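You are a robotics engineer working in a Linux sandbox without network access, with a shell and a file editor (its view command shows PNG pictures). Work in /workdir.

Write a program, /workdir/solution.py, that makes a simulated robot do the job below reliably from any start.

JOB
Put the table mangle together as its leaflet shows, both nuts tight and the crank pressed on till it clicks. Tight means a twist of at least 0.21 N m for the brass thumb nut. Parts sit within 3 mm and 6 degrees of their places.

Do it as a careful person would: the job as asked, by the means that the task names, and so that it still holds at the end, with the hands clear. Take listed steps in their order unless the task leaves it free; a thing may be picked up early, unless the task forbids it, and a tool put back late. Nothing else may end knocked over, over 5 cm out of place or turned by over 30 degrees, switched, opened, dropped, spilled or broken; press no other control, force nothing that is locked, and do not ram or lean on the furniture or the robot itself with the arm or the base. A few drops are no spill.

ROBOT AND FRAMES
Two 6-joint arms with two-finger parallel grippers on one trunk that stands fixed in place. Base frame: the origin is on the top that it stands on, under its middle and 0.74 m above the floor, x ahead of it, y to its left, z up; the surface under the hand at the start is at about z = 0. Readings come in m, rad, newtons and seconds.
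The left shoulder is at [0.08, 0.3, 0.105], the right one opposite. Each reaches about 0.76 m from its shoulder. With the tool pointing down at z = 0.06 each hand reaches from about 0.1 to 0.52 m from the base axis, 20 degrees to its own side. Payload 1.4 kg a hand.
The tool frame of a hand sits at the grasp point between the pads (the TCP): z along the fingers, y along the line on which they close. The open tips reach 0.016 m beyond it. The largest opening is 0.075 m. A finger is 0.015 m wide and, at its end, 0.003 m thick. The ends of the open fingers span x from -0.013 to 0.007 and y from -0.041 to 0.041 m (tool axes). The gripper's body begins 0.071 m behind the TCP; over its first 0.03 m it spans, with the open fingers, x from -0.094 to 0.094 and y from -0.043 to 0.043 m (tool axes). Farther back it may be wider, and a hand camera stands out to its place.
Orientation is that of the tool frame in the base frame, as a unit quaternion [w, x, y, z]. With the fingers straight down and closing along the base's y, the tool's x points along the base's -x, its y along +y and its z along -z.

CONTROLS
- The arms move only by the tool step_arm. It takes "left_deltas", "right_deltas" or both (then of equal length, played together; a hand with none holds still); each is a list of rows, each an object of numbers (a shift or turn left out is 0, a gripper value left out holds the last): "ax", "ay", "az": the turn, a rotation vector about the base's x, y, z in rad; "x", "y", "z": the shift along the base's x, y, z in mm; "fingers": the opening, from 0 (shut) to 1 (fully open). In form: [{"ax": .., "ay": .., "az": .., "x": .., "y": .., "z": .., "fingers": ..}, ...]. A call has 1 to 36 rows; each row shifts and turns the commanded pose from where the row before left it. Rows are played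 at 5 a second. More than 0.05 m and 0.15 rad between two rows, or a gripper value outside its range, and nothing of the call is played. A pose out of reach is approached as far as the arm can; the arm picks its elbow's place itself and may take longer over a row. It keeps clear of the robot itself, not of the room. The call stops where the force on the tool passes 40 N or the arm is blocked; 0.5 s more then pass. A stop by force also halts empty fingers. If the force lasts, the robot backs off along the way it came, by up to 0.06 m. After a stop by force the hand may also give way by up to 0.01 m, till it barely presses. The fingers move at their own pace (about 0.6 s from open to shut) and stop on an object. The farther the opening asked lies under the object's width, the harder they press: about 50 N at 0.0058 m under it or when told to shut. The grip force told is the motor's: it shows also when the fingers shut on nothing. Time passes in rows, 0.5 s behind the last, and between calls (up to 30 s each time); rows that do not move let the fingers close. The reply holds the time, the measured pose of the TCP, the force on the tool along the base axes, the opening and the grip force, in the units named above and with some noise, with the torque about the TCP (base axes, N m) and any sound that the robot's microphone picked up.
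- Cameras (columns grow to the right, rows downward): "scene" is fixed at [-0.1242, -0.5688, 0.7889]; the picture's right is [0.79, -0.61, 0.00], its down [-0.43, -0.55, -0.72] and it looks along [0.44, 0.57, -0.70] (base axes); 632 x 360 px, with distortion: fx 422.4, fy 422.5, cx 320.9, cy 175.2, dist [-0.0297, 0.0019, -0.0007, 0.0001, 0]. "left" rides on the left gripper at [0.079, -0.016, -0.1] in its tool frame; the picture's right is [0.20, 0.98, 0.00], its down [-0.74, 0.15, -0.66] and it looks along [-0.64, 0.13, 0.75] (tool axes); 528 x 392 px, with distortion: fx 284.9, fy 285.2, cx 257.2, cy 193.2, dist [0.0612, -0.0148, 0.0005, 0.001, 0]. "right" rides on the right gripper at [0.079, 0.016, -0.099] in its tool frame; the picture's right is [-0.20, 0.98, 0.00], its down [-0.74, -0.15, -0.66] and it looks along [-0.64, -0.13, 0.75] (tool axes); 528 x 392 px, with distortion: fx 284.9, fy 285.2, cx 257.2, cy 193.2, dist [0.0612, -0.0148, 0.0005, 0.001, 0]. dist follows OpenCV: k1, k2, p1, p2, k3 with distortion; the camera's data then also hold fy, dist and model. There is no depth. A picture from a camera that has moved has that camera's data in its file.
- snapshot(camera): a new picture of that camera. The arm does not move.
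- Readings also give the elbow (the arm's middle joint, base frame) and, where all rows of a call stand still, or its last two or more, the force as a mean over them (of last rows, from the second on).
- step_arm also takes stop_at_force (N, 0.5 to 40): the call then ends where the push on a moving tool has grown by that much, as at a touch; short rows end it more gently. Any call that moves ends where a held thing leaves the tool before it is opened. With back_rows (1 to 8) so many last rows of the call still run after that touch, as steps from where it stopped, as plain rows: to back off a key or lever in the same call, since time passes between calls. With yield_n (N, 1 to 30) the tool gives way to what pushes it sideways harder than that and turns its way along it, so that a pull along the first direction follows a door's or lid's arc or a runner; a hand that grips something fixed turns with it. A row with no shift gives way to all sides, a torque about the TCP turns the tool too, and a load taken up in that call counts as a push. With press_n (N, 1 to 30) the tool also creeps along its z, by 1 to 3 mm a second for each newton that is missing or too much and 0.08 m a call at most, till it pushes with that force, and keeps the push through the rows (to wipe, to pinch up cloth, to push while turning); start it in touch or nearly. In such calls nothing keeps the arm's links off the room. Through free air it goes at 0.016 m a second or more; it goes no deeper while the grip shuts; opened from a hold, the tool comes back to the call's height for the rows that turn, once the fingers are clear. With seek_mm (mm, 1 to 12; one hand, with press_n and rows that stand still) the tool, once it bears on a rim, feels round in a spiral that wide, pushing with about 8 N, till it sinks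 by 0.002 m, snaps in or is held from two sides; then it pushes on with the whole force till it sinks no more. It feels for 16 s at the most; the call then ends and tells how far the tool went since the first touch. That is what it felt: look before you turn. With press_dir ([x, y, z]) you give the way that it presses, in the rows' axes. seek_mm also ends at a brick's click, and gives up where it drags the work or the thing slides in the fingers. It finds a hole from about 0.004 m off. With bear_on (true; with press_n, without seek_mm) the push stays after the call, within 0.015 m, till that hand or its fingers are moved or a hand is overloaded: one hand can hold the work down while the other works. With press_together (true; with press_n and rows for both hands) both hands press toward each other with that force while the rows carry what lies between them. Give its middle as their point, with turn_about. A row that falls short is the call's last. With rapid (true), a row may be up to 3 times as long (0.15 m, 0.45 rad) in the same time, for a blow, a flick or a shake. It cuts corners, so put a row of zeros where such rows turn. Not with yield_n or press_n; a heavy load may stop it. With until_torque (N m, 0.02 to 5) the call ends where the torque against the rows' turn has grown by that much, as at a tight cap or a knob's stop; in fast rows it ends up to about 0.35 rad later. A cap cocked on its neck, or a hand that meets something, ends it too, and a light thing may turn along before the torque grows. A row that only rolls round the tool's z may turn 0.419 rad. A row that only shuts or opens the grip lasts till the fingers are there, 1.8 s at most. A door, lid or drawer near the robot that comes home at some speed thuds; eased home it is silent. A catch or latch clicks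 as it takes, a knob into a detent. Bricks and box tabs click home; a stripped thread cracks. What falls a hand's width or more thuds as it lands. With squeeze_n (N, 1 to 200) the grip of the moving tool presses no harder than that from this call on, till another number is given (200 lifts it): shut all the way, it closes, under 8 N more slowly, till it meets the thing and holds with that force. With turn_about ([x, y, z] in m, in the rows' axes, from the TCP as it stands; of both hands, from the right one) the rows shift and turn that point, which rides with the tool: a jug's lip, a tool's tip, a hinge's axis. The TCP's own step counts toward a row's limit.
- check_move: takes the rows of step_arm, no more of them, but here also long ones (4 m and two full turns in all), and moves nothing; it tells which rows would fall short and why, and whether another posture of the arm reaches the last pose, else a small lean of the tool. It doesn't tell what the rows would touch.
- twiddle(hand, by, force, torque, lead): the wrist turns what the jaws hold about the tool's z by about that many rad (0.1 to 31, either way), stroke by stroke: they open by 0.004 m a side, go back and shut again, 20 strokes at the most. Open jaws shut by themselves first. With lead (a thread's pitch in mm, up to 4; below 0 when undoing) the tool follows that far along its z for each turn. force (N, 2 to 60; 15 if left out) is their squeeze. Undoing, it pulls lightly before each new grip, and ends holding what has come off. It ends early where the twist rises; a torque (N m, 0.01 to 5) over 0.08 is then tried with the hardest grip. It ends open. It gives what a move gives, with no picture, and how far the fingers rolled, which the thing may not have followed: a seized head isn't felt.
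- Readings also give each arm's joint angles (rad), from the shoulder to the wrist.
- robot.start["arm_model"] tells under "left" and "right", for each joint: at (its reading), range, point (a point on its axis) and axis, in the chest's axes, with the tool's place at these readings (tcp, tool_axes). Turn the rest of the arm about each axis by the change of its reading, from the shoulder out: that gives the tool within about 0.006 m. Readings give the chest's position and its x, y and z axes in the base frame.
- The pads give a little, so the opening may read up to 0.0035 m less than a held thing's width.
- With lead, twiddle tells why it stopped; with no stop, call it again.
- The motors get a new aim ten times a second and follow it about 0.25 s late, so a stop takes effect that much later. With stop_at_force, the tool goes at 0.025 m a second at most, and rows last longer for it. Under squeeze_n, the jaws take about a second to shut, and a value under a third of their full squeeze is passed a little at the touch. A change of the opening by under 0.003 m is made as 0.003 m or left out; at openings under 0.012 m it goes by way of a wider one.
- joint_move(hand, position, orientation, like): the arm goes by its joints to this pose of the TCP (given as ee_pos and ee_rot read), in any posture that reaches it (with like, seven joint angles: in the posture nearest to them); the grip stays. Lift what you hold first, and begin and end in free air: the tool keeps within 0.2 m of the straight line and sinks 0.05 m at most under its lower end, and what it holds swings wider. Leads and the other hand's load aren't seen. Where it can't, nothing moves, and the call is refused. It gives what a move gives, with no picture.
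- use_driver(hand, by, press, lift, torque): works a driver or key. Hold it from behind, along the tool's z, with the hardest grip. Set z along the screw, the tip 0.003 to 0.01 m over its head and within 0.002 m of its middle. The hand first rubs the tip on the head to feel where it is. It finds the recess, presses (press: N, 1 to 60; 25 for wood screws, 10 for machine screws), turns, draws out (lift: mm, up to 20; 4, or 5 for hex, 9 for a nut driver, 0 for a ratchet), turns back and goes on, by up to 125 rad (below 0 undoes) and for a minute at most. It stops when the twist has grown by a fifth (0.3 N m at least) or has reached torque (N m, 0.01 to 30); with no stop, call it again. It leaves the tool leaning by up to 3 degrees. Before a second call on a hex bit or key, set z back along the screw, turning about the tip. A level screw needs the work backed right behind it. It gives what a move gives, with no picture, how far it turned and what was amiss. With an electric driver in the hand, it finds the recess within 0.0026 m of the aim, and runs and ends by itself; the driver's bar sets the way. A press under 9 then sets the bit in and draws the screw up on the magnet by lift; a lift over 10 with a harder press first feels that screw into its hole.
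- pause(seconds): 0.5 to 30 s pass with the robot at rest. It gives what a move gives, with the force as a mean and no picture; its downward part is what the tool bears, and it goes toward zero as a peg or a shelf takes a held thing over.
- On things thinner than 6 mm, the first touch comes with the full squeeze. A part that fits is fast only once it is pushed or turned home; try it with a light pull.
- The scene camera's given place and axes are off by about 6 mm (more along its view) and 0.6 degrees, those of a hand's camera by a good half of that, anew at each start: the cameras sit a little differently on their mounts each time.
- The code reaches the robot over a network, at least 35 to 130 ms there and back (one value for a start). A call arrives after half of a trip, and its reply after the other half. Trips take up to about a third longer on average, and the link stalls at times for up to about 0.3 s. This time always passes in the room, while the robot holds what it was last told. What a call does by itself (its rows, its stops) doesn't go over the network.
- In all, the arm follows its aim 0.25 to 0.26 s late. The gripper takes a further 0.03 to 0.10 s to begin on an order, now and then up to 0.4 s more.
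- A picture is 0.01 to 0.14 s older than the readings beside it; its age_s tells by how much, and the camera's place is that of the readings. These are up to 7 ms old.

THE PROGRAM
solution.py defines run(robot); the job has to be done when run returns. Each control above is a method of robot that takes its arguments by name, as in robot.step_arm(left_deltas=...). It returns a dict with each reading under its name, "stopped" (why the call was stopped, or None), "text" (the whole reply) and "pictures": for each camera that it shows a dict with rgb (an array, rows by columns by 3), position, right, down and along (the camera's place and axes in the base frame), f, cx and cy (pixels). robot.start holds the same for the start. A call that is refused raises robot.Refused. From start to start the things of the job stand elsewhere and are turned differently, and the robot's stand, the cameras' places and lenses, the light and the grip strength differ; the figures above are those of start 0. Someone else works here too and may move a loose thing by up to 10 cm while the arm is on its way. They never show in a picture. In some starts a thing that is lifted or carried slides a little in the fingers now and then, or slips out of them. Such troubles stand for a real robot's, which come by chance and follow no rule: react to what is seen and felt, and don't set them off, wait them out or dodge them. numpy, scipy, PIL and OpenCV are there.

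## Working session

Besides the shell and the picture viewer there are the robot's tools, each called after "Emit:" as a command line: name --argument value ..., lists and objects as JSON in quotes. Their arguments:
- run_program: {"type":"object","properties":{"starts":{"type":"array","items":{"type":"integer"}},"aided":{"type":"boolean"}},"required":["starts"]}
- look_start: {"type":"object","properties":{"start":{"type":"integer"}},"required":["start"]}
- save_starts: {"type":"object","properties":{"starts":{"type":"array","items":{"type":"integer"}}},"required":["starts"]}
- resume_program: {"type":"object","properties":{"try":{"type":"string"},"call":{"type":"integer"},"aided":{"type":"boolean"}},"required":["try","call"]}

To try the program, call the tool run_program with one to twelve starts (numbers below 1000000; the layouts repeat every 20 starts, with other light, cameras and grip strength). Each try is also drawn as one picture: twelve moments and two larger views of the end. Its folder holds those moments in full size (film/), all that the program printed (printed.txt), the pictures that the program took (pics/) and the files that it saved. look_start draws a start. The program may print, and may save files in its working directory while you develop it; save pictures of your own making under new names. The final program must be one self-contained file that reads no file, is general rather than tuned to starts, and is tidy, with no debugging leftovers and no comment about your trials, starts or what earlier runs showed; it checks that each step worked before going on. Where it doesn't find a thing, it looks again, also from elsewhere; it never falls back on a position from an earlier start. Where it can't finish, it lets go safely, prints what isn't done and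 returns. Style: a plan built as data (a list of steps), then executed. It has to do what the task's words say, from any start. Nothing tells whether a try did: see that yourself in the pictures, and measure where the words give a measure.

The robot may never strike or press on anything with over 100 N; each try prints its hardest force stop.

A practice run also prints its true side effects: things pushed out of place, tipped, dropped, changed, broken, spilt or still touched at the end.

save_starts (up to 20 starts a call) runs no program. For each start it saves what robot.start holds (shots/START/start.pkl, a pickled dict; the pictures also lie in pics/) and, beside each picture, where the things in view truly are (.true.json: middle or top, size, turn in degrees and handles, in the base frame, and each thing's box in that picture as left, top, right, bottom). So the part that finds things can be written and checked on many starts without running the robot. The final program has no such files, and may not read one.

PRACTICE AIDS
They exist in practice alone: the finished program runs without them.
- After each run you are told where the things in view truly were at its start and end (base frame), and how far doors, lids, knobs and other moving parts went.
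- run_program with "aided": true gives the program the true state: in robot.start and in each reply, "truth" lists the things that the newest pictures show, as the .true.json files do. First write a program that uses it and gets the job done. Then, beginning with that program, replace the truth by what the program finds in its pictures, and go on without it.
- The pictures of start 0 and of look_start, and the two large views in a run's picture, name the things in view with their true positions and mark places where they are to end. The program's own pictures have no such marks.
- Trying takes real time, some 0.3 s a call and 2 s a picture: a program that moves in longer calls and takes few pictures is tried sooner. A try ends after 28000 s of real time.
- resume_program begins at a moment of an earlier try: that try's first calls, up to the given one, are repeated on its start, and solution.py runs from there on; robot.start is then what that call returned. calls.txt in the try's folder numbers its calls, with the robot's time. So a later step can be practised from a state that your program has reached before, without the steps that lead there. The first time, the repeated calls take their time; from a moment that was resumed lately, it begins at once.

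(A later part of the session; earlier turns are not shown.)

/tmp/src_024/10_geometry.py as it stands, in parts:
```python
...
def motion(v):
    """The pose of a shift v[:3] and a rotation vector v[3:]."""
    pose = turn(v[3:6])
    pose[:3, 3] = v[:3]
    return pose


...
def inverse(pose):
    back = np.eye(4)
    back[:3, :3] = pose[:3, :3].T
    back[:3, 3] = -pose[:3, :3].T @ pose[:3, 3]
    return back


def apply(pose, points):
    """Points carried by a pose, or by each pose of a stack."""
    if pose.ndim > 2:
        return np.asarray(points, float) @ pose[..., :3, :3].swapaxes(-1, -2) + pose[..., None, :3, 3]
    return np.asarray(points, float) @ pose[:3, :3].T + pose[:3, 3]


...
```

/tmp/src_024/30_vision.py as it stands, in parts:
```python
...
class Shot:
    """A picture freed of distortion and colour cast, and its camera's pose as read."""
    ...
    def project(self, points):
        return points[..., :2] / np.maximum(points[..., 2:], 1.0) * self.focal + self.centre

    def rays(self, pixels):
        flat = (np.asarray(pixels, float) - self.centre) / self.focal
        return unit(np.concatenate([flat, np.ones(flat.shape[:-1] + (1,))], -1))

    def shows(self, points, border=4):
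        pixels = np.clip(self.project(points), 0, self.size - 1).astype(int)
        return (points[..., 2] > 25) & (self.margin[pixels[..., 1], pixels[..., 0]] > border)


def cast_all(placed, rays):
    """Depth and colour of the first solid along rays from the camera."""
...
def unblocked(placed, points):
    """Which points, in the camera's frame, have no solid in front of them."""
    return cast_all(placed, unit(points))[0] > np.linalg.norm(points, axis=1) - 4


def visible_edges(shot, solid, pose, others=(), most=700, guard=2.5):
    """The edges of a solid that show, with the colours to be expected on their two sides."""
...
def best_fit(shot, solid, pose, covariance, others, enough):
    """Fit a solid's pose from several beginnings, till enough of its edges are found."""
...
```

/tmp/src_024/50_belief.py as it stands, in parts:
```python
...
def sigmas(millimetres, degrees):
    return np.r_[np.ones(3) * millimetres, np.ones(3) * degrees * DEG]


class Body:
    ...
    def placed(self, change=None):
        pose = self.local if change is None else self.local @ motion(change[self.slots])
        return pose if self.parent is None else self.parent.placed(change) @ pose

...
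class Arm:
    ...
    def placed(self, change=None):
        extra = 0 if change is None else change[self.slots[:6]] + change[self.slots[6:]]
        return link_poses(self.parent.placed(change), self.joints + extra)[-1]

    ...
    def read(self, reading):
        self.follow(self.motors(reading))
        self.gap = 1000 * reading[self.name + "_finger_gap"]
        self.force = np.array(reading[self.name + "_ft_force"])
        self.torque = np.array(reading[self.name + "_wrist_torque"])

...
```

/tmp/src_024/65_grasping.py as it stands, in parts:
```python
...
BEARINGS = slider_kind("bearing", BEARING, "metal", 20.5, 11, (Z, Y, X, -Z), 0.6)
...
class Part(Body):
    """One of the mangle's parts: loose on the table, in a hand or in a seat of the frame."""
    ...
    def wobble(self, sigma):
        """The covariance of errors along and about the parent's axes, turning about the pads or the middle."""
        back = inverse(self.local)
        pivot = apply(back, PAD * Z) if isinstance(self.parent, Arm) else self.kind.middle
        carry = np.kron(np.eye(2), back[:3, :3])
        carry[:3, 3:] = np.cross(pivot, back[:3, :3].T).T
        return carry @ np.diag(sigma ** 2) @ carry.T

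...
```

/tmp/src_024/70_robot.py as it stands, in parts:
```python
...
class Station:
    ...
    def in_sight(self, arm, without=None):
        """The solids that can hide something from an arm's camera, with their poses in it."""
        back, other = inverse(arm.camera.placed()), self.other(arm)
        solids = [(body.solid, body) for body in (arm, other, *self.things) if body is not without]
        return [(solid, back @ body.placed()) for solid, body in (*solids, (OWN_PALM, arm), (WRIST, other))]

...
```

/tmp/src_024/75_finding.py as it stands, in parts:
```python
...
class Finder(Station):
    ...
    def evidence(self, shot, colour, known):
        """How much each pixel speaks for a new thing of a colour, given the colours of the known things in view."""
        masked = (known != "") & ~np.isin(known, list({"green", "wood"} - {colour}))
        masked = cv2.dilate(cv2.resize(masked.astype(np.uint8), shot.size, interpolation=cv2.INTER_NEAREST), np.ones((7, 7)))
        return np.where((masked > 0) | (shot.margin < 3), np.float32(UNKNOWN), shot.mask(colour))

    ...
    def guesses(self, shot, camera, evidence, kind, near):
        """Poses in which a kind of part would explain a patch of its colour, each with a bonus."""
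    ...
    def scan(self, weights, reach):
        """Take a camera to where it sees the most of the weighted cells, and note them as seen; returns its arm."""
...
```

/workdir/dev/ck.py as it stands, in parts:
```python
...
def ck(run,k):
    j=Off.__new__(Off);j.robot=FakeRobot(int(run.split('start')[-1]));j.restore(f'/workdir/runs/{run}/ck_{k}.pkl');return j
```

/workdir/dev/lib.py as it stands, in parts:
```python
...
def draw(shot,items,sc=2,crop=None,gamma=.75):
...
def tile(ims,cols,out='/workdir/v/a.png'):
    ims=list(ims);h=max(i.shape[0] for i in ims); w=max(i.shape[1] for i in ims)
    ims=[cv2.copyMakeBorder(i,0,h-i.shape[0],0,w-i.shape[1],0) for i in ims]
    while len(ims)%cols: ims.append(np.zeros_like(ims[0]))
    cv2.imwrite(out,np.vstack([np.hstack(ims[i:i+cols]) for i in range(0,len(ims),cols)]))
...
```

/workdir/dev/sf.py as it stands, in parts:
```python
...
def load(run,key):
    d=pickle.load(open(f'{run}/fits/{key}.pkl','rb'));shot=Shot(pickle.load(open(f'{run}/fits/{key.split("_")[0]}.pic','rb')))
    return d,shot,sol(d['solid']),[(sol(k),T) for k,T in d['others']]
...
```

View /workdir/v/a.png

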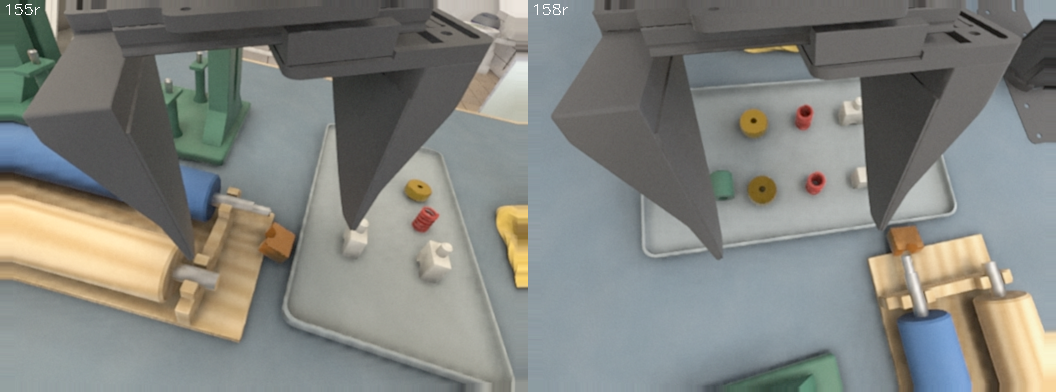

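```bash
cd /workdir; cat src/30_vision.py; sed -n 1,140p src/65_grasping.py
```

```text
# ----------------------------------------------------------------------------
# Pictures, and fitting solids to the edges in them
# ----------------------------------------------------------------------------

# hue from, hue to (degrees), saturation from, saturation to
COLOURS = {
    "green": (88, 175, 0.09, 2.0),
    "blue": (205, 235, 0.30, 2.0),
    "wood": (20, 58, 0.14, 0.78),
    "bronze": (6, 100, 0.20, 2.0),
    "handle": (6, 40, 0.28, 2.0),
    "brass": (28, 105, 0.28, 2.0),
    "metal": (12, 62, 0.52, 2.0),
    "red": (-18, 11, 0.45, 2.0),
    "white": (-180, 180, -1.0, 0.30),
    "steel": (-180, 180, -1.0, 0.45),
    "grey": (-180, 180, -1.0, 0.16),
}
NEUTRAL = ("white", "steel", "grey")
GRIPPER_TINT = np.array([1.03, 1.0, 0.97], np.float32)
PROFILE_STEP = 0.5
FEW_EDGES = 15

Edges = namedtuple("Edges", "points owners pixels normals inner outer")


def sample(image, pixels):
    pixels = pixels.astype(np.float32)
    return cv2.remap(image, pixels[..., 0], pixels[..., 1], cv2.INTER_LINEAR,
                     borderMode=cv2.BORDER_REPLICATE)


class Shot:
    """A picture freed of distortion and colour cast, and its camera's pose as read."""

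    def __init__(self, picture, on_hand=True):
        self.focal = np.array([picture["f"], picture.get("fy", picture["f"])])
        self.centre = np.array([picture["cx"], picture["cy"]])
        matrix = np.array([[self.focal[0], 0, self.centre[0]], [0, self.focal[1], self.centre[1]], [0, 0, 1]])
        rgb = np.asarray(picture["rgb"], np.float32)
        self.size = np.array(rgb.shape[1::-1])
        maps = cv2.initUndistortRectifyMap(matrix, np.array(picture.get("dist", np.zeros(5)), float), None,
                                           matrix, rgb.shape[1::-1], cv2.CV_32FC1)
        covered = (maps[0] >= 0) & (maps[0] <= self.size[0] - 1) & (maps[1] >= 0) & (maps[1] <= self.size[1] - 1)
        self.margin = cv2.distanceTransform(np.pad(covered, 1).astype(np.uint8), cv2.DIST_L2, 3)[1:-1, 1:-1]
        if on_hand:
            body = rgb[-22:, 200:-200].reshape(-1, 3).mean(0)
            rgb = rgb * np.clip(body.mean() * GRIPPER_TINT / body, 0.85, 1.18)
        self.rgb = np.clip(cv2.remap(rgb, *maps, cv2.INTER_CUBIC, borderMode=cv2.BORDER_REPLICATE), 0, 290)
        smooth = cv2.GaussianBlur(self.rgb, (0, 0), 0.6)
        red, green, blue = smooth[..., 0], smooth[..., 1], smooth[..., 2]
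        self.tone = np.dstack([(red + 2 * green + blue) / 4, 0.7 * (red - green), 0.35 * (red + green) - 0.7 * blue])
        self.hsv = cv2.cvtColor(cv2.GaussianBlur(self.rgb, (0, 0), 0.9) + 3, cv2.COLOR_RGB2HSV)
        self.masks = {}
        self.read = np.eye(4)
        axes = np.array([picture["right"], picture["down"], picture["along"]]).T
        self.read[:3, :3] = Rotation.from_matrix(axes).as_matrix()
        self.read[:3, 3] = 1000 * np.asarray(picture["position"])

    def mask(self, colour):
        """How well each pixel goes with a colour, from 0 to 1."""
        if colour == "cream":
            level = self.hsv[..., 2]
            around = cv2.medianBlur(np.clip(level, 1, 255).astype(np.uint8), 61)
            return self.mask("white") * np.clip((level / around - 1.04) / 0.14, 0, 1)
        if colour not in self.masks:
            low, high, pale, deep = COLOURS[colour]
            hue, saturation = self.hsv[..., 0], self.hsv[..., 1]
            off = np.abs((hue - (low + high) / 2 + 180) % 360 - 180) - (high - low) / 2
            fits = np.clip(0.5 + np.minimum(saturation - pale, deep - saturation) / 0.1, 0, 1)
            self.masks[colour] = fits if colour in NEUTRAL else fits * np.clip(0.5 - off / 8, 0, 1)
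        return self.masks[colour]

    def project(self, points):
        return points[..., :2] / np.maximum(points[..., 2:], 1.0) * self.focal + self.centre

    def rays(self, pixels):
        flat = (np.asarray(pixels, float) - self.centre) / self.focal
        return unit(np.concatenate([flat, np.ones(flat.shape[:-1] + (1,))], -1))

    def shows(self, points, border=4):
        pixels = np.clip(self.project(points), 0, self.size - 1).astype(int)
        return (points[..., 2] > 25) & (self.margin[pixels[..., 1], pixels[..., 0]] > border)


def cast_all(placed, rays):
    """Depth and colour of the first solid along rays from the camera."""
    depth, colour = np.full(len(rays), np.inf), np.full(len(rays), "", "U8")
    for solid, pose in placed:
        found, which = solid.cast(inverse(pose)[:3, 3], rays @ pose[:3, :3])
        nearer = found < depth
        depth[nearer], colour[nearer] = found[nearer], solid.colours[which[nearer]]
    return depth, colour


def unblocked(placed, points):
    """Which points, in the camera's frame, have no solid in front of them."""
    return cast_all(placed, unit(points))[0] > np.linalg.norm(points, axis=1) - 4


def visible_edges(shot, solid, pose, others=(), most=700, guard=2.5):
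    """The edges of a solid that show, with the colours to be expected on their two sides."""
    points, tangents, owners = solid.edges(inverse(pose)[:3, 3])
    seen = apply(pose, points)
    pixels = shot.project(seen)
    along = shot.project(seen + 0.1 * tangents @ pose[:3, :3].T) - pixels
    distance = np.linalg.norm(seen, axis=1)
    foreshortening = np.linalg.norm(along, axis=1) * distance / (0.1 * shot.focal[0])
    rows = np.flatnonzero(shot.shows(seen) & (foreshortening > 0.25))
    rows = rows[cast_all([(solid, pose)], unit(seen[rows]))[0] > distance[rows] - 0.4]
    normals = unit(along[rows][:, ::-1] * (1, -1))

    def beside(gap):
        return shot.rays(np.vstack([pixels[rows] - gap * normals, pixels[rows] + gap * normals]))

    if len(others) and len(rows):
        free = (cast_all(others, beside(guard))[0].reshape(2, -1) > distance[rows] - 1.0).all(0)
        rows, normals = rows[free], normals[free]
    if len(rows) > most:
        pick = np.random.default_rng(0).permutation(len(rows))[:most]
        rows, normals = rows[pick], normals[pick]
    inner, outer = cast_all([(solid, pose), *others], beside(1.8))[1].reshape(2, -1)
    real = (inner != outer) | ~solid.blended[owners[rows]]
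    rows = rows[real]
    return Edges(points[rows], owners[rows], pixels[rows], normals[real], inner[real], outer[real])


def edge_profiles(shot, edges, reach):
    """Along each edge's normal: how strong a step there is, and how well its colours suit."""
    offsets = np.arange(-reach - 2, reach + 2.01, PROFILE_STEP)
    line = edges.pixels[:, None] + offsets[:, None] * edges.normals[:, None]
    tangent = edges.normals[:, None, ::-1] * (1, -1)
    tone = sum(sample(shot.tone, line + side * tangent) for side in (-1.0, 0.0, 1.0)) / 3
    step = tone[:, 5:-3] - tone[:, 3:-5]
    strength = np.linalg.norm(step, axis=2)
    level = tone[:, 4:-4, 0]
    suits = np.ones_like(strength)
    for colour in set(edges.inner) | set(edges.outer):
        for own, other, sign in ((edges.inner, edges.outer, 1), (edges.outer, edges.inner, -1)):
            rows = np.flatnonzero(own == colour)
            if not len(rows) or colour == "":
                continue
            if colour == "hole":
                suits[rows] *= np.where(sign * step[rows, :, 0] > 0, 1.0, 0.2)
                continue
            member = sample(shot.mask(colour), line[rows])
            here, there = (member[:, :-8], member[:, 8:])[::sign]
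            suits[rows] *= 0.12 + 0.88 * here
            differs = (other[rows] != colour) & (other[rows] != "hole")
            if colour not in NEUTRAL:
                suits[rows[differs]] *= 1 - np.where(other[rows[differs], None] == "", 0.7, 0.3) * there[differs]
    salient = strength ** 2 / (strength ** 2 + (2.5 + 0.022 * level) ** 2)
    peaks = np.zeros_like(suits)
    middle, before, after = strength[:, 1:-1], strength[:, :-2], strength[:, 2:]
    dominant = np.sqrt(strength / (cv2.dilate(strength, np.ones((1, 15), np.uint8)) + 1e-6))
    peaks[:, 1:-1] = ((middle >= before) & (middle > after)) * (salient * suits * dominant)[:, 1:-1]
    places = np.tile(offsets[4:-4], (len(peaks), 1))
    places[:, 1:-1] += PROFILE_STEP * np.clip(0.5 * (after - before) / np.maximum(2 * middle - before - after, 1e-6), -1, 1)
    return places, peaks


def pick_peaks(places, peaks, expected, spread):
    """For each edge the place and the worth of the best step near where it is expected."""
    worth = peaks * np.exp(-0.5 * ((places - expected[:, None]) / spread) ** 2)
    rows, best = np.arange(len(peaks)), worth.argmax(1)
    return places[rows, best], peaks[rows, best] * (worth[rows, best] > 0.02)


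Fit = namedtuple("Fit", "values information support count")


def fit_edges(shot, placing, covariance, others=(), start=None, rounds=4, most=700):
    """Find the values for which placing(values), a list of (solid, pose in the camera), suits the picture.

    The values are expected round zero with the given covariance. The result tells how much the picture
    alone says about them, and which share of the edges in view were found where they belong.
    """
    size = len(covariance)
    prior = np.linalg.inv(covariance)
    values = np.zeros(size) if start is None else np.array(start, float)
    root = np.linalg.cholesky(covariance)
    generator = np.random.default_rng(1)
    information, support, count = np.zeros((size, size)), 0.0, 0
    for index in range(rounds):
        placed = placing(values)
        nudged = [placing(values + 1e-3 * root[:, k]) for k in range(size)]
        found, slopes = [], []
        for k, (solid, pose) in enumerate(placed):
            edges = visible_edges(shot, solid, pose, [*placed[:k], *placed[k + 1:], *others], most // len(placed))
            found.append(edges)
            slopes.append(np.stack([((shot.project(apply(near[k][1], edges.points)) - edges.pixels)
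                                     * edges.normals).sum(1) / 1e-3 for near in nudged], 1))
        edges = Edges(*(np.concatenate(part) for part in zip(*found)))
        count = len(edges.points)
        if count < 8:
            return Fit(values, np.zeros((size, size)), 0.0, count)
        slope = np.vstack(slopes) @ np.linalg.inv(root)
        scale = (1.0, 0.3)[index] if index < min(2, rounds - 2) else 0.0
        reach = int(np.clip(2.8 * scale * np.percentile(np.linalg.norm(slope @ root, axis=1), 80), 5, 60))
        places, peaks = edge_profiles(shot, edges, reach)
        change = np.zeros(size)
        if scale:
            change = search_peaks(peaks, reach, slope, scale * root, values, prior, generator)
        for spread in (2.5, 1.6, 1.1, 0.9) if index < rounds - 1 else (1.1, 0.9, 0.9):
            target, worth = pick_peaks(places, peaks, slope @ change, spread)
            weight = worth / (1 + ((target - slope @ change) / (0.55 * spread)) ** 2) ** 2
            information = slope.T @ (slope * weight[:, None]) / 0.7 ** 2
            change = np.linalg.solve(information + prior, slope.T @ (weight * target) / 0.7 ** 2 - prior @ values)
        support = float((worth * (np.abs(target - slope @ change) < 1.1)).mean())
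        values = values + change
    return Fit(values, information, support, count)


def best_fit(shot, solid, pose, covariance, others, enough):
    """Fit a solid's pose from several beginnings, till enough of its edges are found."""
    most, fits = 700 + 500 * (solid is FRAME), []
    for start in (None, *np.random.default_rng(0).multivariate_normal(np.zeros(6), covariance, 5)):
        fits.append(fit_edges(shot, lambda v: [(solid, pose @ motion(v))], covariance, others, start, most=most))
        if fits[-1].support > enough or fits[0].count < FEW_EDGES:
            break
    return max(fits, key=lambda fit: fit.support * (fit.count >= FEW_EDGES) * min(1, fit.count / (0.7 * fits[0].count + 1)))


def search_peaks(peaks, reach, slope, root, values, prior, generator):
    """Random search for the change of the values that lays most edges on steps."""
    rows = generator.permutation(len(peaks))[:260]
    peaks, slope = peaks[rows].astype(np.float32), slope[rows]
    changes = generator.normal(size=(1500, len(values))) @ root.T
    changes[0] = 0
    blur = max(1.2, reach / 9)
    for _ in range(7):
        half = int(2.5 * blur / PROFILE_STEP)
        bell = np.exp(-0.5 * (np.arange(-half, half + 1) * PROFILE_STEP / blur) ** 2).astype(np.float32)
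        field = np.exp(cv2.dilate(np.log(peaks + 1e-3), np.ones((1, 3), np.uint8)))
        field = np.minimum(cv2.filter2D(field, -1, bell[None] / 3, borderType=cv2.BORDER_CONSTANT), 1.0)
        field[:, [0, -1]] = field.mean() / 2
        columns = np.clip((changes @ slope.T + reach) / PROFILE_STEP + 0.5, 0, field.shape[1] - 1).astype(int)
        total = values + changes
        score = field[np.arange(len(rows)), columns].mean(1) - 0.004 * ((total @ prior) * total).sum(1)
        best = changes[np.argsort(-score)[:25]]
        root = root * 0.62
        changes = np.repeat(best, 30, 0) + generator.normal(size=(750, len(values))) @ root.T * 0.6
        changes[:25] = best
        blur = max(0.9, blur * 0.7)
    return best[0]


# ----------------------------------------------------------------------------
# Kinds of parts, their seats in the frame, and the choice of grasps
# ----------------------------------------------------------------------------

PAD = 8.0
LIFT = 40.0
OPENING = 15.0
UNFIT = 99.0

# The pads close along `line` on `width`, at the distance `back` before `centre` as the tool comes. In a pinch
# that `swivels` the part can turn between the pads.
Pinch = namedtuple("Pinch", "centre line width cost back swivels", defaults=(0.0, 0.0, False))
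Grasp = namedtuple("Grasp", "tool width cost swivels")
Hold = namedtuple("Hold", "cost arm grasp pose joints attitude", defaults=(0,))


class Kind:
    """A sort of part: its shape, the turns that leave it alike, how it can lie and where it can be pinched."""

    def __init__(self, name, solid, colour, pinches, ups=(Z,), axis=Z, order=1, flips=False, squeeze=25.0, weight=0.2):
        self.name, self.solid, self.colour, self.squeeze, self.weight = name, solid, colour, squeeze, weight
        self.axis, self.order, self.flips, self.middle = axis, order, flips, solid.surface.mean(0)
        self.size = np.ptp(solid.corners, axis=0).max()
        self.ends = [np.eye(4), shift(*self.middle) @ turn(X, math.pi) @ shift(*-self.middle)][:1 + flips]
        self.alike = np.array([end @ turn(axis, 2 * math.pi * k / order) for end in self.ends for k in range(order)])
        self.load = thinned(solid.surface, max(5.0, self.size / 24))
        self.rests = [self.resting(unit(up)) for up in ups]
        self.grasps = [grasp for pinch in pinches for grasp in self.grasps_for(pinch)]
        self.tools = np.array([grasp.tool for grasp in self.grasps])

    def resting(self, up):
        """The pose in which the part lies on the origin with one of its directions pointing up."""
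        pose = turn(unit(np.cross(up, Z)) if abs(up[2]) < 1 else X, math.acos(up[2])) @ shift(*-self.middle)
        return shift(z=-apply(pose, self.solid.surface)[:, 2].min()) @ pose

    def headings(self, rest, step):
        """The turns about the vertical that give unlike poses of a lying part."""
        upright = abs((rest[:3, :3] @ self.axis)[2]) > 0.99
        return np.arange(0, 360 / (self.order if upright else 1), step) * DEG

    def tilt_step(self, pinch):
        return 5 if pinch.swivels else 15 if pinch.back or self.axis[1] else 7.5 if self.size < 100 else 5

    def grasps_for(self, pinch):
        balls, ahead = hand_balls("left", pinch.width + 8), across(pinch.line)[0]
        for side in BOTH:
            level = shift(*pinch.centre)
            level[:3, :3] = np.array([np.cross(side * pinch.line, ahead), side * pinch.line, ahead]).T
            for tilt in np.arange(0, 360, self.tilt_step(pinch)) * DEG:
                tool = level @ turn(Y, tilt) @ shift(z=-PAD - pinch.back)
                if (self.solid.distance(apply(tool, balls[:, :3])) - balls[:, 3]).min() > 2:
                    yield Grasp(tool, pinch.width, pinch.cost, pinch.swivels)

    def nearest(self, pose, like):
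        """Of the poses that are as good as `pose`, the one that is nearest to `like`."""
        pose = min(pose @ self.alike, key=lambda other: apart(other, like)[1])
        if self.order > 2:
            u, v = across(self.axis)
            seen = pose[:3, :3].T @ like[:3, :3]
            return pose @ turn(self.axis, math.atan2(v @ seen @ u - u @ seen @ v, u @ seen @ u + v @ seen @ v))
        return pose


def roller_kind(name, solid, colour, weight):
    return Kind(name, solid, colour, [Pinch((0, 0, 0), X, 44)], axis=Y, order=24, squeeze=200, weight=weight)


def slider_kind(name, solid, colour, top, middle, ups, weight):
    pinches = [Pinch((0, 0, top), Y, 15), Pinch((0, 0, middle), Y, 15, 0.25, 6), Pinch((0, 0, middle), X, 27, 0.25, 6)]
    return Kind(name, solid, colour, pinches, ups, order=2, weight=weight)


FRAMES = Kind("frame", FRAME, "green", [], order=2)
LADEN_RESTS = Kind("roller rest", LADEN_REST, "wood", [])
BEARINGS = slider_kind("bearing", BEARING, "metal", 20.5, 11, (Z, Y, X, -Z), 0.6)
BLOCKS = slider_kind("pressure block", BLOCK, "cream", 24, 16, (Z, Y, X), 0.2)
SPRINGS = Kind("spring", SPRING, "red", [Pinch((0, 0, 17), Y, 16.3), Pinch((0, 0, 14), Y, 16.3, 0.2, 5)], (Z, X),
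               order=24, flips=True)
NUTS = Kind("nut", NUT, "metal", [Pinch((0, 0, 14.5), Y, 28), Pinch((0, 0, 11), Y, 28, 0.25, 3),
                                  Pinch((0, 0, 7), Y, 28, 0.3)], (Z, -Z, X, (0.65, 0, 0.76)), order=24)
WOOD_ROLLERS = roller_kind("wooden roller", WOOD_ROLLER, "wood", 4.0)
RUBBER_ROLLERS = roller_kind("rubber roller", RUBBER_ROLLER, "blue", 5.5)
BEAMS = Kind("top beam", BEAM, "green", [Pinch((0, y, z), X, width, cost + abs(y) / 150) for y in (-20, 0, 20)
                                         for z, width, cost in ((21, 13.6, 0), (10.5, 60, 0.05))],
             order=2, squeeze=200, weight=4.0)
BOARDS = Kind("feed board", BOARD, "wood", [Pinch((19.25, y, z), X, 11.5, abs(y) / 300 + (z - 20) / 30)
                                            for y in (-50, -25, 0, 25, 50) for z in (20, 24)], squeeze=200, weight=0.7)
CRANKS = Kind("crank", CRANK, "green", [Pinch(HANDLE, X, 22, 0, 1, True), Pinch((0, -7, 0), X, 22, 0.1, 1),
                                        Pinch((32, -19.6, 0), Y, 8.8, 0.1, 1)], (Z, -Z), squeeze=200, weight=0.8)
ROLLERS = (WOOD_ROLLERS, RUBBER_ROLLERS)


class Part(Body):
    """One of the mangle's parts: loose on the table, in a hand or in a seat of the frame."""

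    def __init__(self, kind):
        super().__init__(kind.name, kind.solid, np.eye(4))
        self.kind, self.seat, self.setbacks = kind, None, np.zeros((2, len(kind.grasps)))
        self.tries, self.in_the_open = 0, False

    @property
    def middle(self):
        return apply(self.placed(), self.kind.middle)

    def wobble(self, sigma):
        """The covariance of errors along and about the parent's axes, turning about the pads or the middle."""
        back = inverse(self.local)
        pivot = apply(back, PAD * Z) if isinstance(self.parent, Arm) else self.kind.middle
        carry = np.kron(np.eye(2), back[:3, :3])
        carry[:3, 3:] = np.cross(pivot, back[:3, :3].T).T
        return carry @ np.diag(sigma ** 2) @ carry.T

    def straying(self):
        """The covariance of a move that the part may have made unnoticed."""
        if isinstance(self.parent, Arm):
            return self.wobble(sigmas((4, 0.3, 4), (0.6, 9, 0.6)))
        if self.seat is not None:
            return self.wobble(sigmas(1 + 5 * np.abs(self.seat.out), (3, 3, 1)))
        return self.wobble(sigmas((5, 5, 0.05), (0.02, 0.02, min(10.0, 400 / self.kind.size))))


# A seat is a pose in the frame. The part goes in against `out`, in one of the `attitudes`. Along that way it
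# waits at `hover`, meets the frame at `entry`, is safely in from `enough` on and is let go at `release`.
@dataclass(eq=False)
class Seat:
    pose: np.ndarray
    attitudes: list
    out: np.ndarray
    hover: float
    entry: float
    enough: float
    release: float
    play: float


# A way of holding a part as it goes in, and the shifts that the hand has to make once it is in.
Attitude = namedtuple("Attitude", "pose cost onward", defaults=((),))
```

```bash
cd /workdir; sed -n 140,270p src/65_grasping.py; sed -n 60,78p src/75_finding.py; sed -n 282,314p src/80_handling.py; cat dev/lib.py; cat dev/sub.py
```

```text
BEARING_Z, WOOD_Z, RUBBER_Z, BLOCK_Z, THREAD_Z, TIGHT_Z = 34.0, 58.0, 102.0, 102.0, 171.5, 165.0


def seat_at(pose, heights, leans=(0,), lean_axis=Y, play=1.1):
    attitudes = [Attitude(pose @ turn(unit(lean_axis), lean * DEG), 0.05 * abs(lean)) for lean in leans]
    return Seat(pose, attitudes, Z, *np.array(heights) - pose[2, 3], play)


def bearing_seat(side):
    return seat_at(shift(0, side * POST_Y, BEARING_Z), POST_TOP + np.array([40, 0, -4, -8]))


def roller_seat(z):
    return seat_at(shift(z=z), (STUD_TOP + 25, POST_TOP + 22, z + 4, z), play=2.0)


def block_seat(side):
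    return seat_at(shift(0, side * POST_Y, BLOCK_Z), POST_TOP + np.array([40, 0, -5, -11]))


def spring_seat(side):
    return seat_at(shift(0, side * POST_Y, BLOCK_Z + 26.5), BLOCK_Z + np.array([62, 38, 33, 27.5]))


def nut_seat(side):
    return seat_at(shift(-side * STUD_X, side * POST_Y, THREAD_Z), STUD_TOP + np.array([12, 0, -3, -6]), play=0.6)


def board_seat(side):
    pose = turn(Z, (1 - side) * math.pi / 2) @ shift(PIN_X + 4, 0, SHELF_TOP)
    return seat_at(pose, PIN_TOP + np.array([13, 1, -4, -9]), (0, 2, 4, 6, 8))


def beam_seat():
    return seat_at(shift(z=PILLAR_TOP), STUD_TOP + np.array([8, 0, -3, -24]), range(0, -13, -2), (-STUD_X, POST_Y, 0))


def crank_seat():
    """The crank goes on with its arm about level, and is then let down by its handle till it hangs."""
    hanging, attitudes = shift(0, -146, RUBBER_Z) @ turn(Y, math.pi / 2), []
    for angle in np.array([-105, -90, -75, -60, 60, 75, 90, 105]) * DEG:
        arc = [apply(hanging @ turn(Y, part * angle), HANDLE) for part in np.linspace(1, 0, 5)]
        attitudes.append(Attitude(hanging @ turn(Y, angle), 0.3 * abs(abs(angle) - math.pi / 2), arc[1:] - arc[0]))
    return Seat(hanging, attitudes, -Y, 30, 16, 8, 2, 0.8)


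def strain(joints, room, tools):
    """The cost of a posture that is near the joints' limits or has the tool far from upright."""
    leaning = np.arccos(np.clip(-tools[..., 2, 2], -1, 1))
    cost = 1.2 * np.clip(1 - room / 0.22, 0, 1) ** 2 + 0.15 * leaning ** 2 + 0.03 * np.abs(joints[..., 4:]).sum(-1)
    return np.where(room > 0.045, cost + 0.3, UNFIT)


def holds(space, kind, grasps, pose, way, floor=0.0, opening=OPENING):
    """For each of some grasps, by their numbers, the best hold for moving a part from a pose by each shift of a way."""
    arm, poses, numbers = space.arm, pose @ kind.alike, list(grasps)
    tools = poses[:, None] @ np.array([grasp.tool for grasp in grasps.values()]).reshape(-1, 4, 4)
    joints = np.array([arm.solve(shift(*step) @ tools) for step in way])
    costs = strain(joints[0], arm.room(joints).min(0), tools)
    costs[np.abs(np.nan_to_num(joints[0] - joints[-1])).max(-1) > 1.0] = UNFIT
    found = {}
    for column in np.flatnonzero((costs < UNFIT).any(0)):
        grasp = grasps[numbers[column]]
        rows = [row for row in np.argsort(costs[:, column])[:12] if costs[row, column] < UNFIT]
        gap = min(grasp.width + opening, FULL_GAP)
        clear = space.clearance(joints[:, rows, column].reshape(-1, 6), gap, floor=floor).reshape(len(way), -1).min(0)
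        total = np.where(clear > 0.3, costs[rows, column] + 0.4 * np.clip(1 - clear / 4, 0, 1) ** 2 + grasp.cost, UNFIT)
        if total.min() < UNFIT:
            row = rows[total.argmin()]
            found[numbers[column]] = Hold(total.min(), arm, grasp, poses[row], joints[:, row, column])
    return found


def bottom(kind, pose):
    return apply(pose, kind.solid.surface)[:, 2].min()


def lifting_holds(space, kind, grasps, pose):
    return holds(space, kind, grasps, pose, [0 * Z, LIFT * Z], bottom(kind, pose))


def seating_holds(space, kind, grasps, frame, seat):
    found = {}
    for attitude, (pose, cost, onward) in enumerate(seat.attitudes):
        way = [seat.release * seat.out, *onward, seat.entry * seat.out, seat.hover * seat.out]
        fitting = {index: grasp for index, grasp in grasps.items() if grasp.swivels or not len(onward)}
        for index, hold in holds(space, kind, fitting, frame @ pose, way @ frame[:3, :3].T, opening=6).items():
            if index not in found or hold.cost + cost < found[index].cost:
                found[index] = hold._replace(cost=hold.cost + cost, attitude=attitude)
    return found


def hold_costs(kind, found):
    return np.array([found[index].cost if index in found else UNFIT for index in range(len(kind.grasps))])


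def rough_costs(arm, kind, rest, spots):
    """For a part lying at each spot: the cost of each grasp, going by the arm's joints and the table alone."""
    costs = np.full((len(spots), len(kind.grasps)), UNFIT)
    for index, grasp in enumerate(kind.grasps):
        tools, balls = rest @ kind.alike @ grasp.tool, hand_balls(arm.name, grasp.width + OPENING)
        tools = tools[(apply(tools, balls[:, :3])[..., 2] - balls[:, 3]).min(1) > 0.3]
        if len(tools):
            tools = spots[:, None] @ tools
            joints = np.array([arm.solve(shift(z=up) @ tools) for up in (0, LIFT)])
            costs[:, index] = strain(joints[0], arm.room(joints).min(0), tools).min(1) + grasp.cost
    return costs


def cheapest_chain(first, between, last, most=3):
    """The cheapest sequence of grasps, and of the resting places between them, from costs by grasp."""
    reach, trail, best = first, [], (UNFIT, [], [])
    for _ in range(most + 1):
        total = reach + last
        if total.min() < best[0]:
            grasps, places = [total.argmin()], []
            for put_with, taken_at in trail[::-1]:
                places.insert(0, taken_at[grasps[0]])
                grasps.insert(0, put_with[places[0]])
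            best = total.min(), grasps, places
        if not len(between):
            break
        down = reach + between
        up = down.min(1)[:, None] + between
        trail.append((down.argmin(1), up.argmin(0)))
        reach = up.min(0)
    return best
    def __init__(self, robot, kinds):
        super().__init__(robot, kinds)
        self.ground = Ground(Shot(robot.start["pictures"]["scene"], on_hand=False))
        self.rest = Body("roller rest", REST, np.eye(4))
        self.finds, self.mirages, self.unseen = [], [], np.ones(Ground.cells.shape[:2])
        self.leads = {part.kind: 0 * self.unseen for part in (self.frame, *self.parts)}

    def lead(self, kind, point, scatter, weight):
        """Note a reason to look for a kind of part round a point."""
        self.leads[kind] = np.maximum(self.leads.get(kind, 0), weight * nearness(point, scatter))

    def miss(self, part):
        """A part is not where it was thought to be, though probably not far from there."""
        self.things = [thing for thing in self.things if thing is not part]
        self.unseen = np.maximum(self.unseen, nearness(part.middle, 90))
        self.lead(part.kind, part.middle, 70, 6)
        part.in_the_open = False

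    def evidence(self, shot, colour, known):
                free &= (self.ground.flat_at(points) | (turned[:, 2, 3:] > 1)).all(1)
            poses += list(turned[free] @ rest)
            detours = np.linalg.norm(turned[free, :3, 3] - part.middle, axis=1, keepdims=True) / 3000
            costs.append(detours + np.hstack([rough_costs(arm, kind, rest, turned[free]) for arm in self.arms.values()]))
        return poses, np.vstack(costs)

    def free_spots(self):
        """Points on the bare table, the roller rest and the frame's base where a small thing can stand."""
        spots = [*self.ground.spots(), apply(self.frame.placed(), BASE_TOP * Z)]
        if self.rest in self.things:
            spots += list(apply(self.rest.placed(), [(0, y, 6) for y in (-60, 0, 60)]))
        return [spot for spot in spots if all(np.linalg.norm(spot[:2] - point[:2]) > 30 for point in self.uneven)]

    def bring(self, part, seat):
        """Get a part into a hand that can put it into its seat; returns the hold there."""
        if self.holder(part) is None:
            self.locate(part)
        for _ in range(10):
            pick, place, final = self.plan_moves(part, seat)
            if pick.arm.load is None:
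                self.pick(part, pick)
            elif final:
                return place
            else:
                self.put_down(pick.arm, place)
                self.errand = None
        raise Trouble("too many moves")

    def fit(self, kind, seat):
        """Put a part of a kind into a seat."""
        def fitness(part):
            span = np.linalg.norm(part.middle - apply(self.frame.placed(), seat.pose[:3, 3]))
            return part.seat is not seat, self.holder(part) is None, part.tries // 2, part not in self.things, span
import sys,pickle,time,json,glob
for _f in sorted(glob.glob('/workdir/src/[0-9]*.py')): exec(compile(open(_f).read(),_f,'exec'))
np.set_printoptions(precision=2,suppress=True,linewidth=170)
def canvas(shot,sc=1,gamma=.75): return cv2.resize((255*np.clip(shot.rgb[::-1,::-1,::-1]/255,0,1)**gamma).astype(np.uint8),None,fx=sc,fy=sc,interpolation=cv2.INTER_CUBIC)
def draw(shot,items,sc=2,crop=None,gamma=.75):
    im=canvas(shot,sc,gamma)
    for e in items:
        if not len(e.points): continue
        pl,pk=edge_profiles(shot,e,5);t,w=pick_peaks(pl,pk,np.zeros(len(pl)),1.5)
        for u,tt,ww in zip(shot.size-1-e.pixels,t,w):
            c=(255,0,255) if ww>.3 and abs(tt)<.8 else ((0,255,255) if ww>.3 else (255,255,0))
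            q=np.round((u+.5)*sc-.5).astype(int);im[max(q[1],0):q[1]+1+(sc>1.6),max(q[0],0):q[0]+1+(sc>1.6)]=c
    if crop is not None: im=im[int(crop[1]*sc):int(crop[3]*sc),int(crop[0]*sc):int(crop[2]*sc)]
    return im
def tile(ims,cols,out='/workdir/v/a.png'):
    ims=list(ims);h=max(i.shape[0] for i in ims); w=max(i.shape[1] for i in ims)
    ims=[cv2.copyMakeBorder(i,0,h-i.shape[0],0,w-i.shape[1],0) for i in ims]
    while len(ims)%cols: ims.append(np.zeros_like(ims[0]))
    cv2.imwrite(out,np.vstack([np.hstack(ims[i:i+cols]) for i in range(0,len(ims),cols)]))
def cov(*s): return np.diag(np.square(s))
def scatter(x,y,col,label='',size=400):
    im=np.full((size,size,3),255,np.uint8);x=np.asarray(x,float);y=np.asarray(y,float);f=lambda v,a:(v-a.min())/(np.ptp(a)+1e-9)*(size-40)+25
    for t in np.linspace(0,1,7):
        u,v=x.min()+t*np.ptp(x),y.min()+t*np.ptp(y);cv2.putText(im,'%.3g'%u,(int(f(u,x))-10,size-4),0,.35,0);cv2.putText(im,'%.3g'%v,(0,size-int(f(v,y))),0,.35,0)
    for u,v,c in zip(x,y,col): cv2.circle(im,(int(f(u,x)),size-int(f(v,y))),2,tuple(map(int,c)),-1)
    cv2.putText(im,label,(40,12),0,.45,0);return im
def sub(f,a,b,n=1):
    f='/workdir/'+f;s=open(f).read();assert a in s,(f,a);open(f,'w').write(s.replace(a,b,n))
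def between(f,a,b,new):
    f='/workdir/'+f;s=open(f).read();i=s.index(a);j=s.index(b,i+1) if b else len(s);open(f,'w').write(s[:i]+new+s[j:])
```

```bash
cd /workdir; cat dev/ck.py; cat dev/fake.py | head -40; grep -l "scans" dev/*.py; ls runs/024_start11/scans | wc -l; grep SIGHT runs/024_start11/log.txt | grep -v "\[\]" | tail -22 | cut -c1-150
```

```text
exec(open('/workdir/dev/fake.py').read())
def ck(run,k):
    j=Off.__new__(Off);j.robot=FakeRobot(int(run.split('start')[-1]));j.restore(f'/workdir/runs/{run}/ck_{k}.pkl');return j
exec(open('/workdir/dev/lib.py').read());import os;os.chdir('/tmp');exec(open('/workdir/dev/harness.py').read());os.chdir('/workdir')
class FakeRobot:
    Refused=RuntimeError;n=0;clock=0
    def __init__(s,start): s.start=pickle.load(open(f'/workdir/shots/{start%20}/start.pkl','rb'))
class Off(Dev,Assembler):
    def travel(s,arm,joints,*a,**k): arm.link=joints-arm.offsets
def offline(start):
    j=Off(FakeRobot(start),PARTS);j.from_truth(start)
    for a in j.arms.values(): a.link=PARKED[a.name].copy()
    return j
dev/ev.py
dev/ev2.py
dev/ev3.py
dev/harness.py
dev/sol_024.py
dev/ss.py
182
   SIGHT #16 right 0.2s [('frame', '0.91', (423, 87, 0))]
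   SIGHT #45 left 3.3s [('feed board', '1.12', (314, 424, 2)), ('feed board', '1.03', (329, 344, 2)), ('top beam', '0.93', (296, 516, 2))]
   SIGHT #47 left 0.1s [('rubber roller', '1.14', (295, 53, 32))]
   SIGHT #47 left 2.9s [('wooden roller', '0.93', (216, 54, 32))]
   SIGHT #54 left 3.8s [('nut', '1.23', (410, -194, 2)), ('spring', '1.06', (359, -195, 1))]
   SIGHT #57 right 5.9s [('spring', '1.29', (355, -262, 1)), ('bearing', '1.08', (241, -156, 2)), ('crank', '0.99', (449, -190, 12)), ('nut', '0.91', 
   SIGHT #59 right 5.0s [('bearing', '0.97', (154, -339, 2)), ('pressure block', '0.93', (304, -189, 2))]
   SIGHT #74 right 3.7s [('pressure block', '1.15', (302, -259, 2))]
   SIGHT #76 right 1.0s [('bearing', '1.15', (248, -160, 1))]
   SIGHT #94 right 0.9s [('bearing', '1.08', (154, -341, 1))]
   SIGHT #416 left 0.8s [('bearing', '0.94', (283, -111, 9))]
   SIGHT #577 right 0.7s [('bearing', '1.05', (279, -110, 15))]
   SIGHT #609 left 0.8s [('bearing', '0.91', (281, -133, 9))]
```

```bash
cd /workdir; export OMP_NUM_THREADS=1; cat > dev/rp.py <<'E'
# replay helpers: scan(j,run,file) sets the state of a saved scan and returns arm, shot
exec(open('/workdir/dev/ck.py').read())
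def scan_files(run): return sorted(glob.glob(f'/workdir/runs/{run}/scans/*_0.pkl'),key=lambda f:int(f.split('/')[-1].split('_')[0]))
def load_scan(j,f):
    d=pickle.load(open(f,'rb'))
    for h,a in j.arms.items():
        a.link=d['link'][h];a.error,a.parent.local,a.camera.local,a.gap=d['arms'][h]
    pool=[j.frame,j.rest,*j.parts];j.things=[]
    for name,T in d['things']:
        b=next(p for p in pool if p.name==name);pool.remove(b);b.parent=None;b.local=T;j.things.append(b)
    sh=Shot(d['pic']);return j.arms[d['hand']],sh,int(f.split('/')[-1].split('_')[0])
E
cat > /tmp/t1.py <<'E'
exec(open('/workdir/dev/rp.py').read())
run='024_start11';j=ck(run,5);kind=BEARINGS;ims=[]
P=np.array([283,-121,11.])
for f in scan_files(run):
    arm,sh,n=load_scan(j,f)
    if n<150: continue
    cam=arm.camera.placed();s=apply(inverse(cam),P);others=j.in_sight(arm)
    if not sh.shows(s,25) or not unblocked(others,s[None])[0] or np.linalg.norm(s)>300: continue
    grid=np.stack(np.meshgrid(np.arange(2,sh.size[0],4),np.arange(2,sh.size[1],4)),-1)
    known=cast_all(others,sh.rays(grid.reshape(-1,2)))[1].reshape(grid.shape[:2])
    t=time.time();res=[]
    for pose,bonus in j.guesses(sh,cam,j.evidence(sh,kind.colour,known),kind,lambda p:np.linalg.norm(p-P,axis=-1)<40):
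        g=Part(kind);g.local=pose
        fit=best_fit(sh,kind.solid,inverse(cam)@pose,g.wobble(sigmas((3,3,2.5),(13,13,13))),others,.7)
        res.append((fit.support,fit.count,pose@motion(fit.values)))
    res.sort(key=lambda r:-r[0])
    print(n,'d %.0f t %.1f'%(np.linalg.norm(s),time.time()-t),[('%.2f'%r[0],r[1],np.round(apply(r[2],kind.middle)).tolist(),np.round(r[2][:3,2],2).tolist(),np.round(r[2][:3,1],2).tolist()) for r in res[:2]])
    if res:
        px=sh.size-1-sh.project(s);c=np.clip([px[0]-40,px[1]-40,px[0]+40,px[1]+40],0,600)
        ims.append(draw(sh,[visible_edges(sh,kind.solid,inverse(cam)@res[0][2],others)],3,c))
    if len(ims)>=15: break
tile(ims,5)
E
python3 /tmp/t1.py
```

```text
155 d 259 t 1.5 [('0.63', 146, [285.0, -123.0, 8.0], [0.1, 0.93, 0.34], [-0.02, -0.34, 0.94]), ('0.41', 147, [285.0, -122.0, 9.0], [1.0, -0.08, 0.04], [-0.07, -0.38, 0.92])]
163 d 228 t 1.4 [('0.61', 102, [281.0, -128.0, 16.0], [0.99, -0.12, 0.12], [-0.08, -0.95, -0.3]), ('0.57', 156, [284.0, -120.0, 10.0], [0.08, 0.95, 0.3], [-0.04, -0.29, 0.96])]
165 d 276 t 1.5 [('0.47', 140, [285.0, -119.0, 10.0], [0.11, 0.91, 0.39], [-0.22, -0.37, 0.91]), ('0.42', 138, [291.0, -118.0, 16.0], [0.14, -0.5, -0.86], [0.93, -0.22, 0.28])]
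192 d 283 t 1.5 [('0.64', 149, [283.0, -123.0, 8.0], [0.1, 0.93, 0.35], [-0.03, -0.35, 0.94]), ('0.42', 148, [282.0, -123.0, 10.0], [0.96, -0.28, 0.05], [-0.11, -0.22, 0.97])]
214 d 294 t 1.4 [('0.60', 119, [283.0, -119.0, 10.0], [0.07, 0.91, 0.4], [0.01, -0.41, 0.91]), ('0.47', 117, [281.0, -118.0, 11.0], [-1.0, 0.04, 0.06], [0.04, -0.41, 0.91])]
242 d 282 t 1.2 [('0.71', 114, [283.0, -121.0, 9.0], [0.09, 0.98, 0.17], [-0.01, -0.17, 0.99]), ('0.68', 118, [284.0, -128.0, 15.0], [1.0, -0.09, -0.0], [-0.09, -0.98, -0.17])]
288 d 240 t 1.2 [('0.43', 76, [280.0, -120.0, 15.0], [-0.25, -0.96, -0.14], [-0.96, 0.22, 0.19]), ('0.42', 61, [284.0, -121.0, 13.0], [0.17, 0.09, -0.98], [0.96, -0.25, 0.15])]
367 d 255 t 1.4 [('0.59', 135, [285.0, -121.0, 8.0], [0.07, 0.94, 0.34], [-0.03, -0.34, 0.94]), ('0.40', 138, [283.0, -120.0, 13.0], [0.24, 0.3, -0.93], [0.1, -0.95, -0.28])]
421 d 208 t 1.5 [('0.54', 102, [283.0, -125.0, 13.0], [0.99, -0.13, 0.1], [-0.07, -0.87, -0.5]), ('0.47', 158, [284.0, -118.0, 9.0], [0.09, 0.93, 0.37], [-0.05, -0.36, 0.93])]
423 d 253 t 1.5 [('0.54', 102, [280.0, -128.0, 16.0], [0.98, -0.14, 0.12], [-0.07, -0.89, -0.45]), ('0.49', 157, [284.0, -119.0, 9.0], [0.06, 0.9, 0.44], [-0.02, -0.43, 0.9])]
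425 d 251 t 1.4 [('0.55', 142, [284.0, -121.0, 8.0], [0.09, 0.93, 0.35], [-0.04, -0.34, 0.94]), ('0.43', 74, [281.0, -127.0, 16.0], [0.98, -0.05, 0.21], [-0.08, -0.99, 0.15])]
429 d 250 t 1.4 [('0.57', 137, [285.0, -124.0, 9.0], [0.02, -0.93, -0.38], [-0.16, -0.37, 0.91]), ('0.51', 150, [282.0, -122.0, 16.0], [-0.99, 0.04, -0.15], [0.03, 1.0, 0.03])]
437 d 282 t 1.5 [('0.47', 131, [285.0, -125.0, 8.0], [-0.19, -0.96, -0.21], [-0.01, -0.21, 0.98]), ('0.42', 150, [280.0, -125.0, 16.0], [0.96, -0.08, 0.28], [-0.08, -1.0, -0.02])]
442 d 290 t 1.5 [('0.64', 155, [287.0, -118.0, 7.0], [0.06, 0.92, 0.38], [-0.06, -0.38, 0.92]), ('0.52', 157, [282.0, -122.0, 13.0], [-0.05, -0.92, -0.38], [-0.99, 0.0, 0.13])]
449 d 246 t 1.4 [('0.65', 102, [283.0, -124.0, 9.0], [-0.06, -1.0, 0.08], [0.06, 0.07, 1.0]), ('0.63', 118, [281.0, -127.0, 18.0], [-0.98, 0.13, 0.15], [0.08, 0.94, -0.34])]
```

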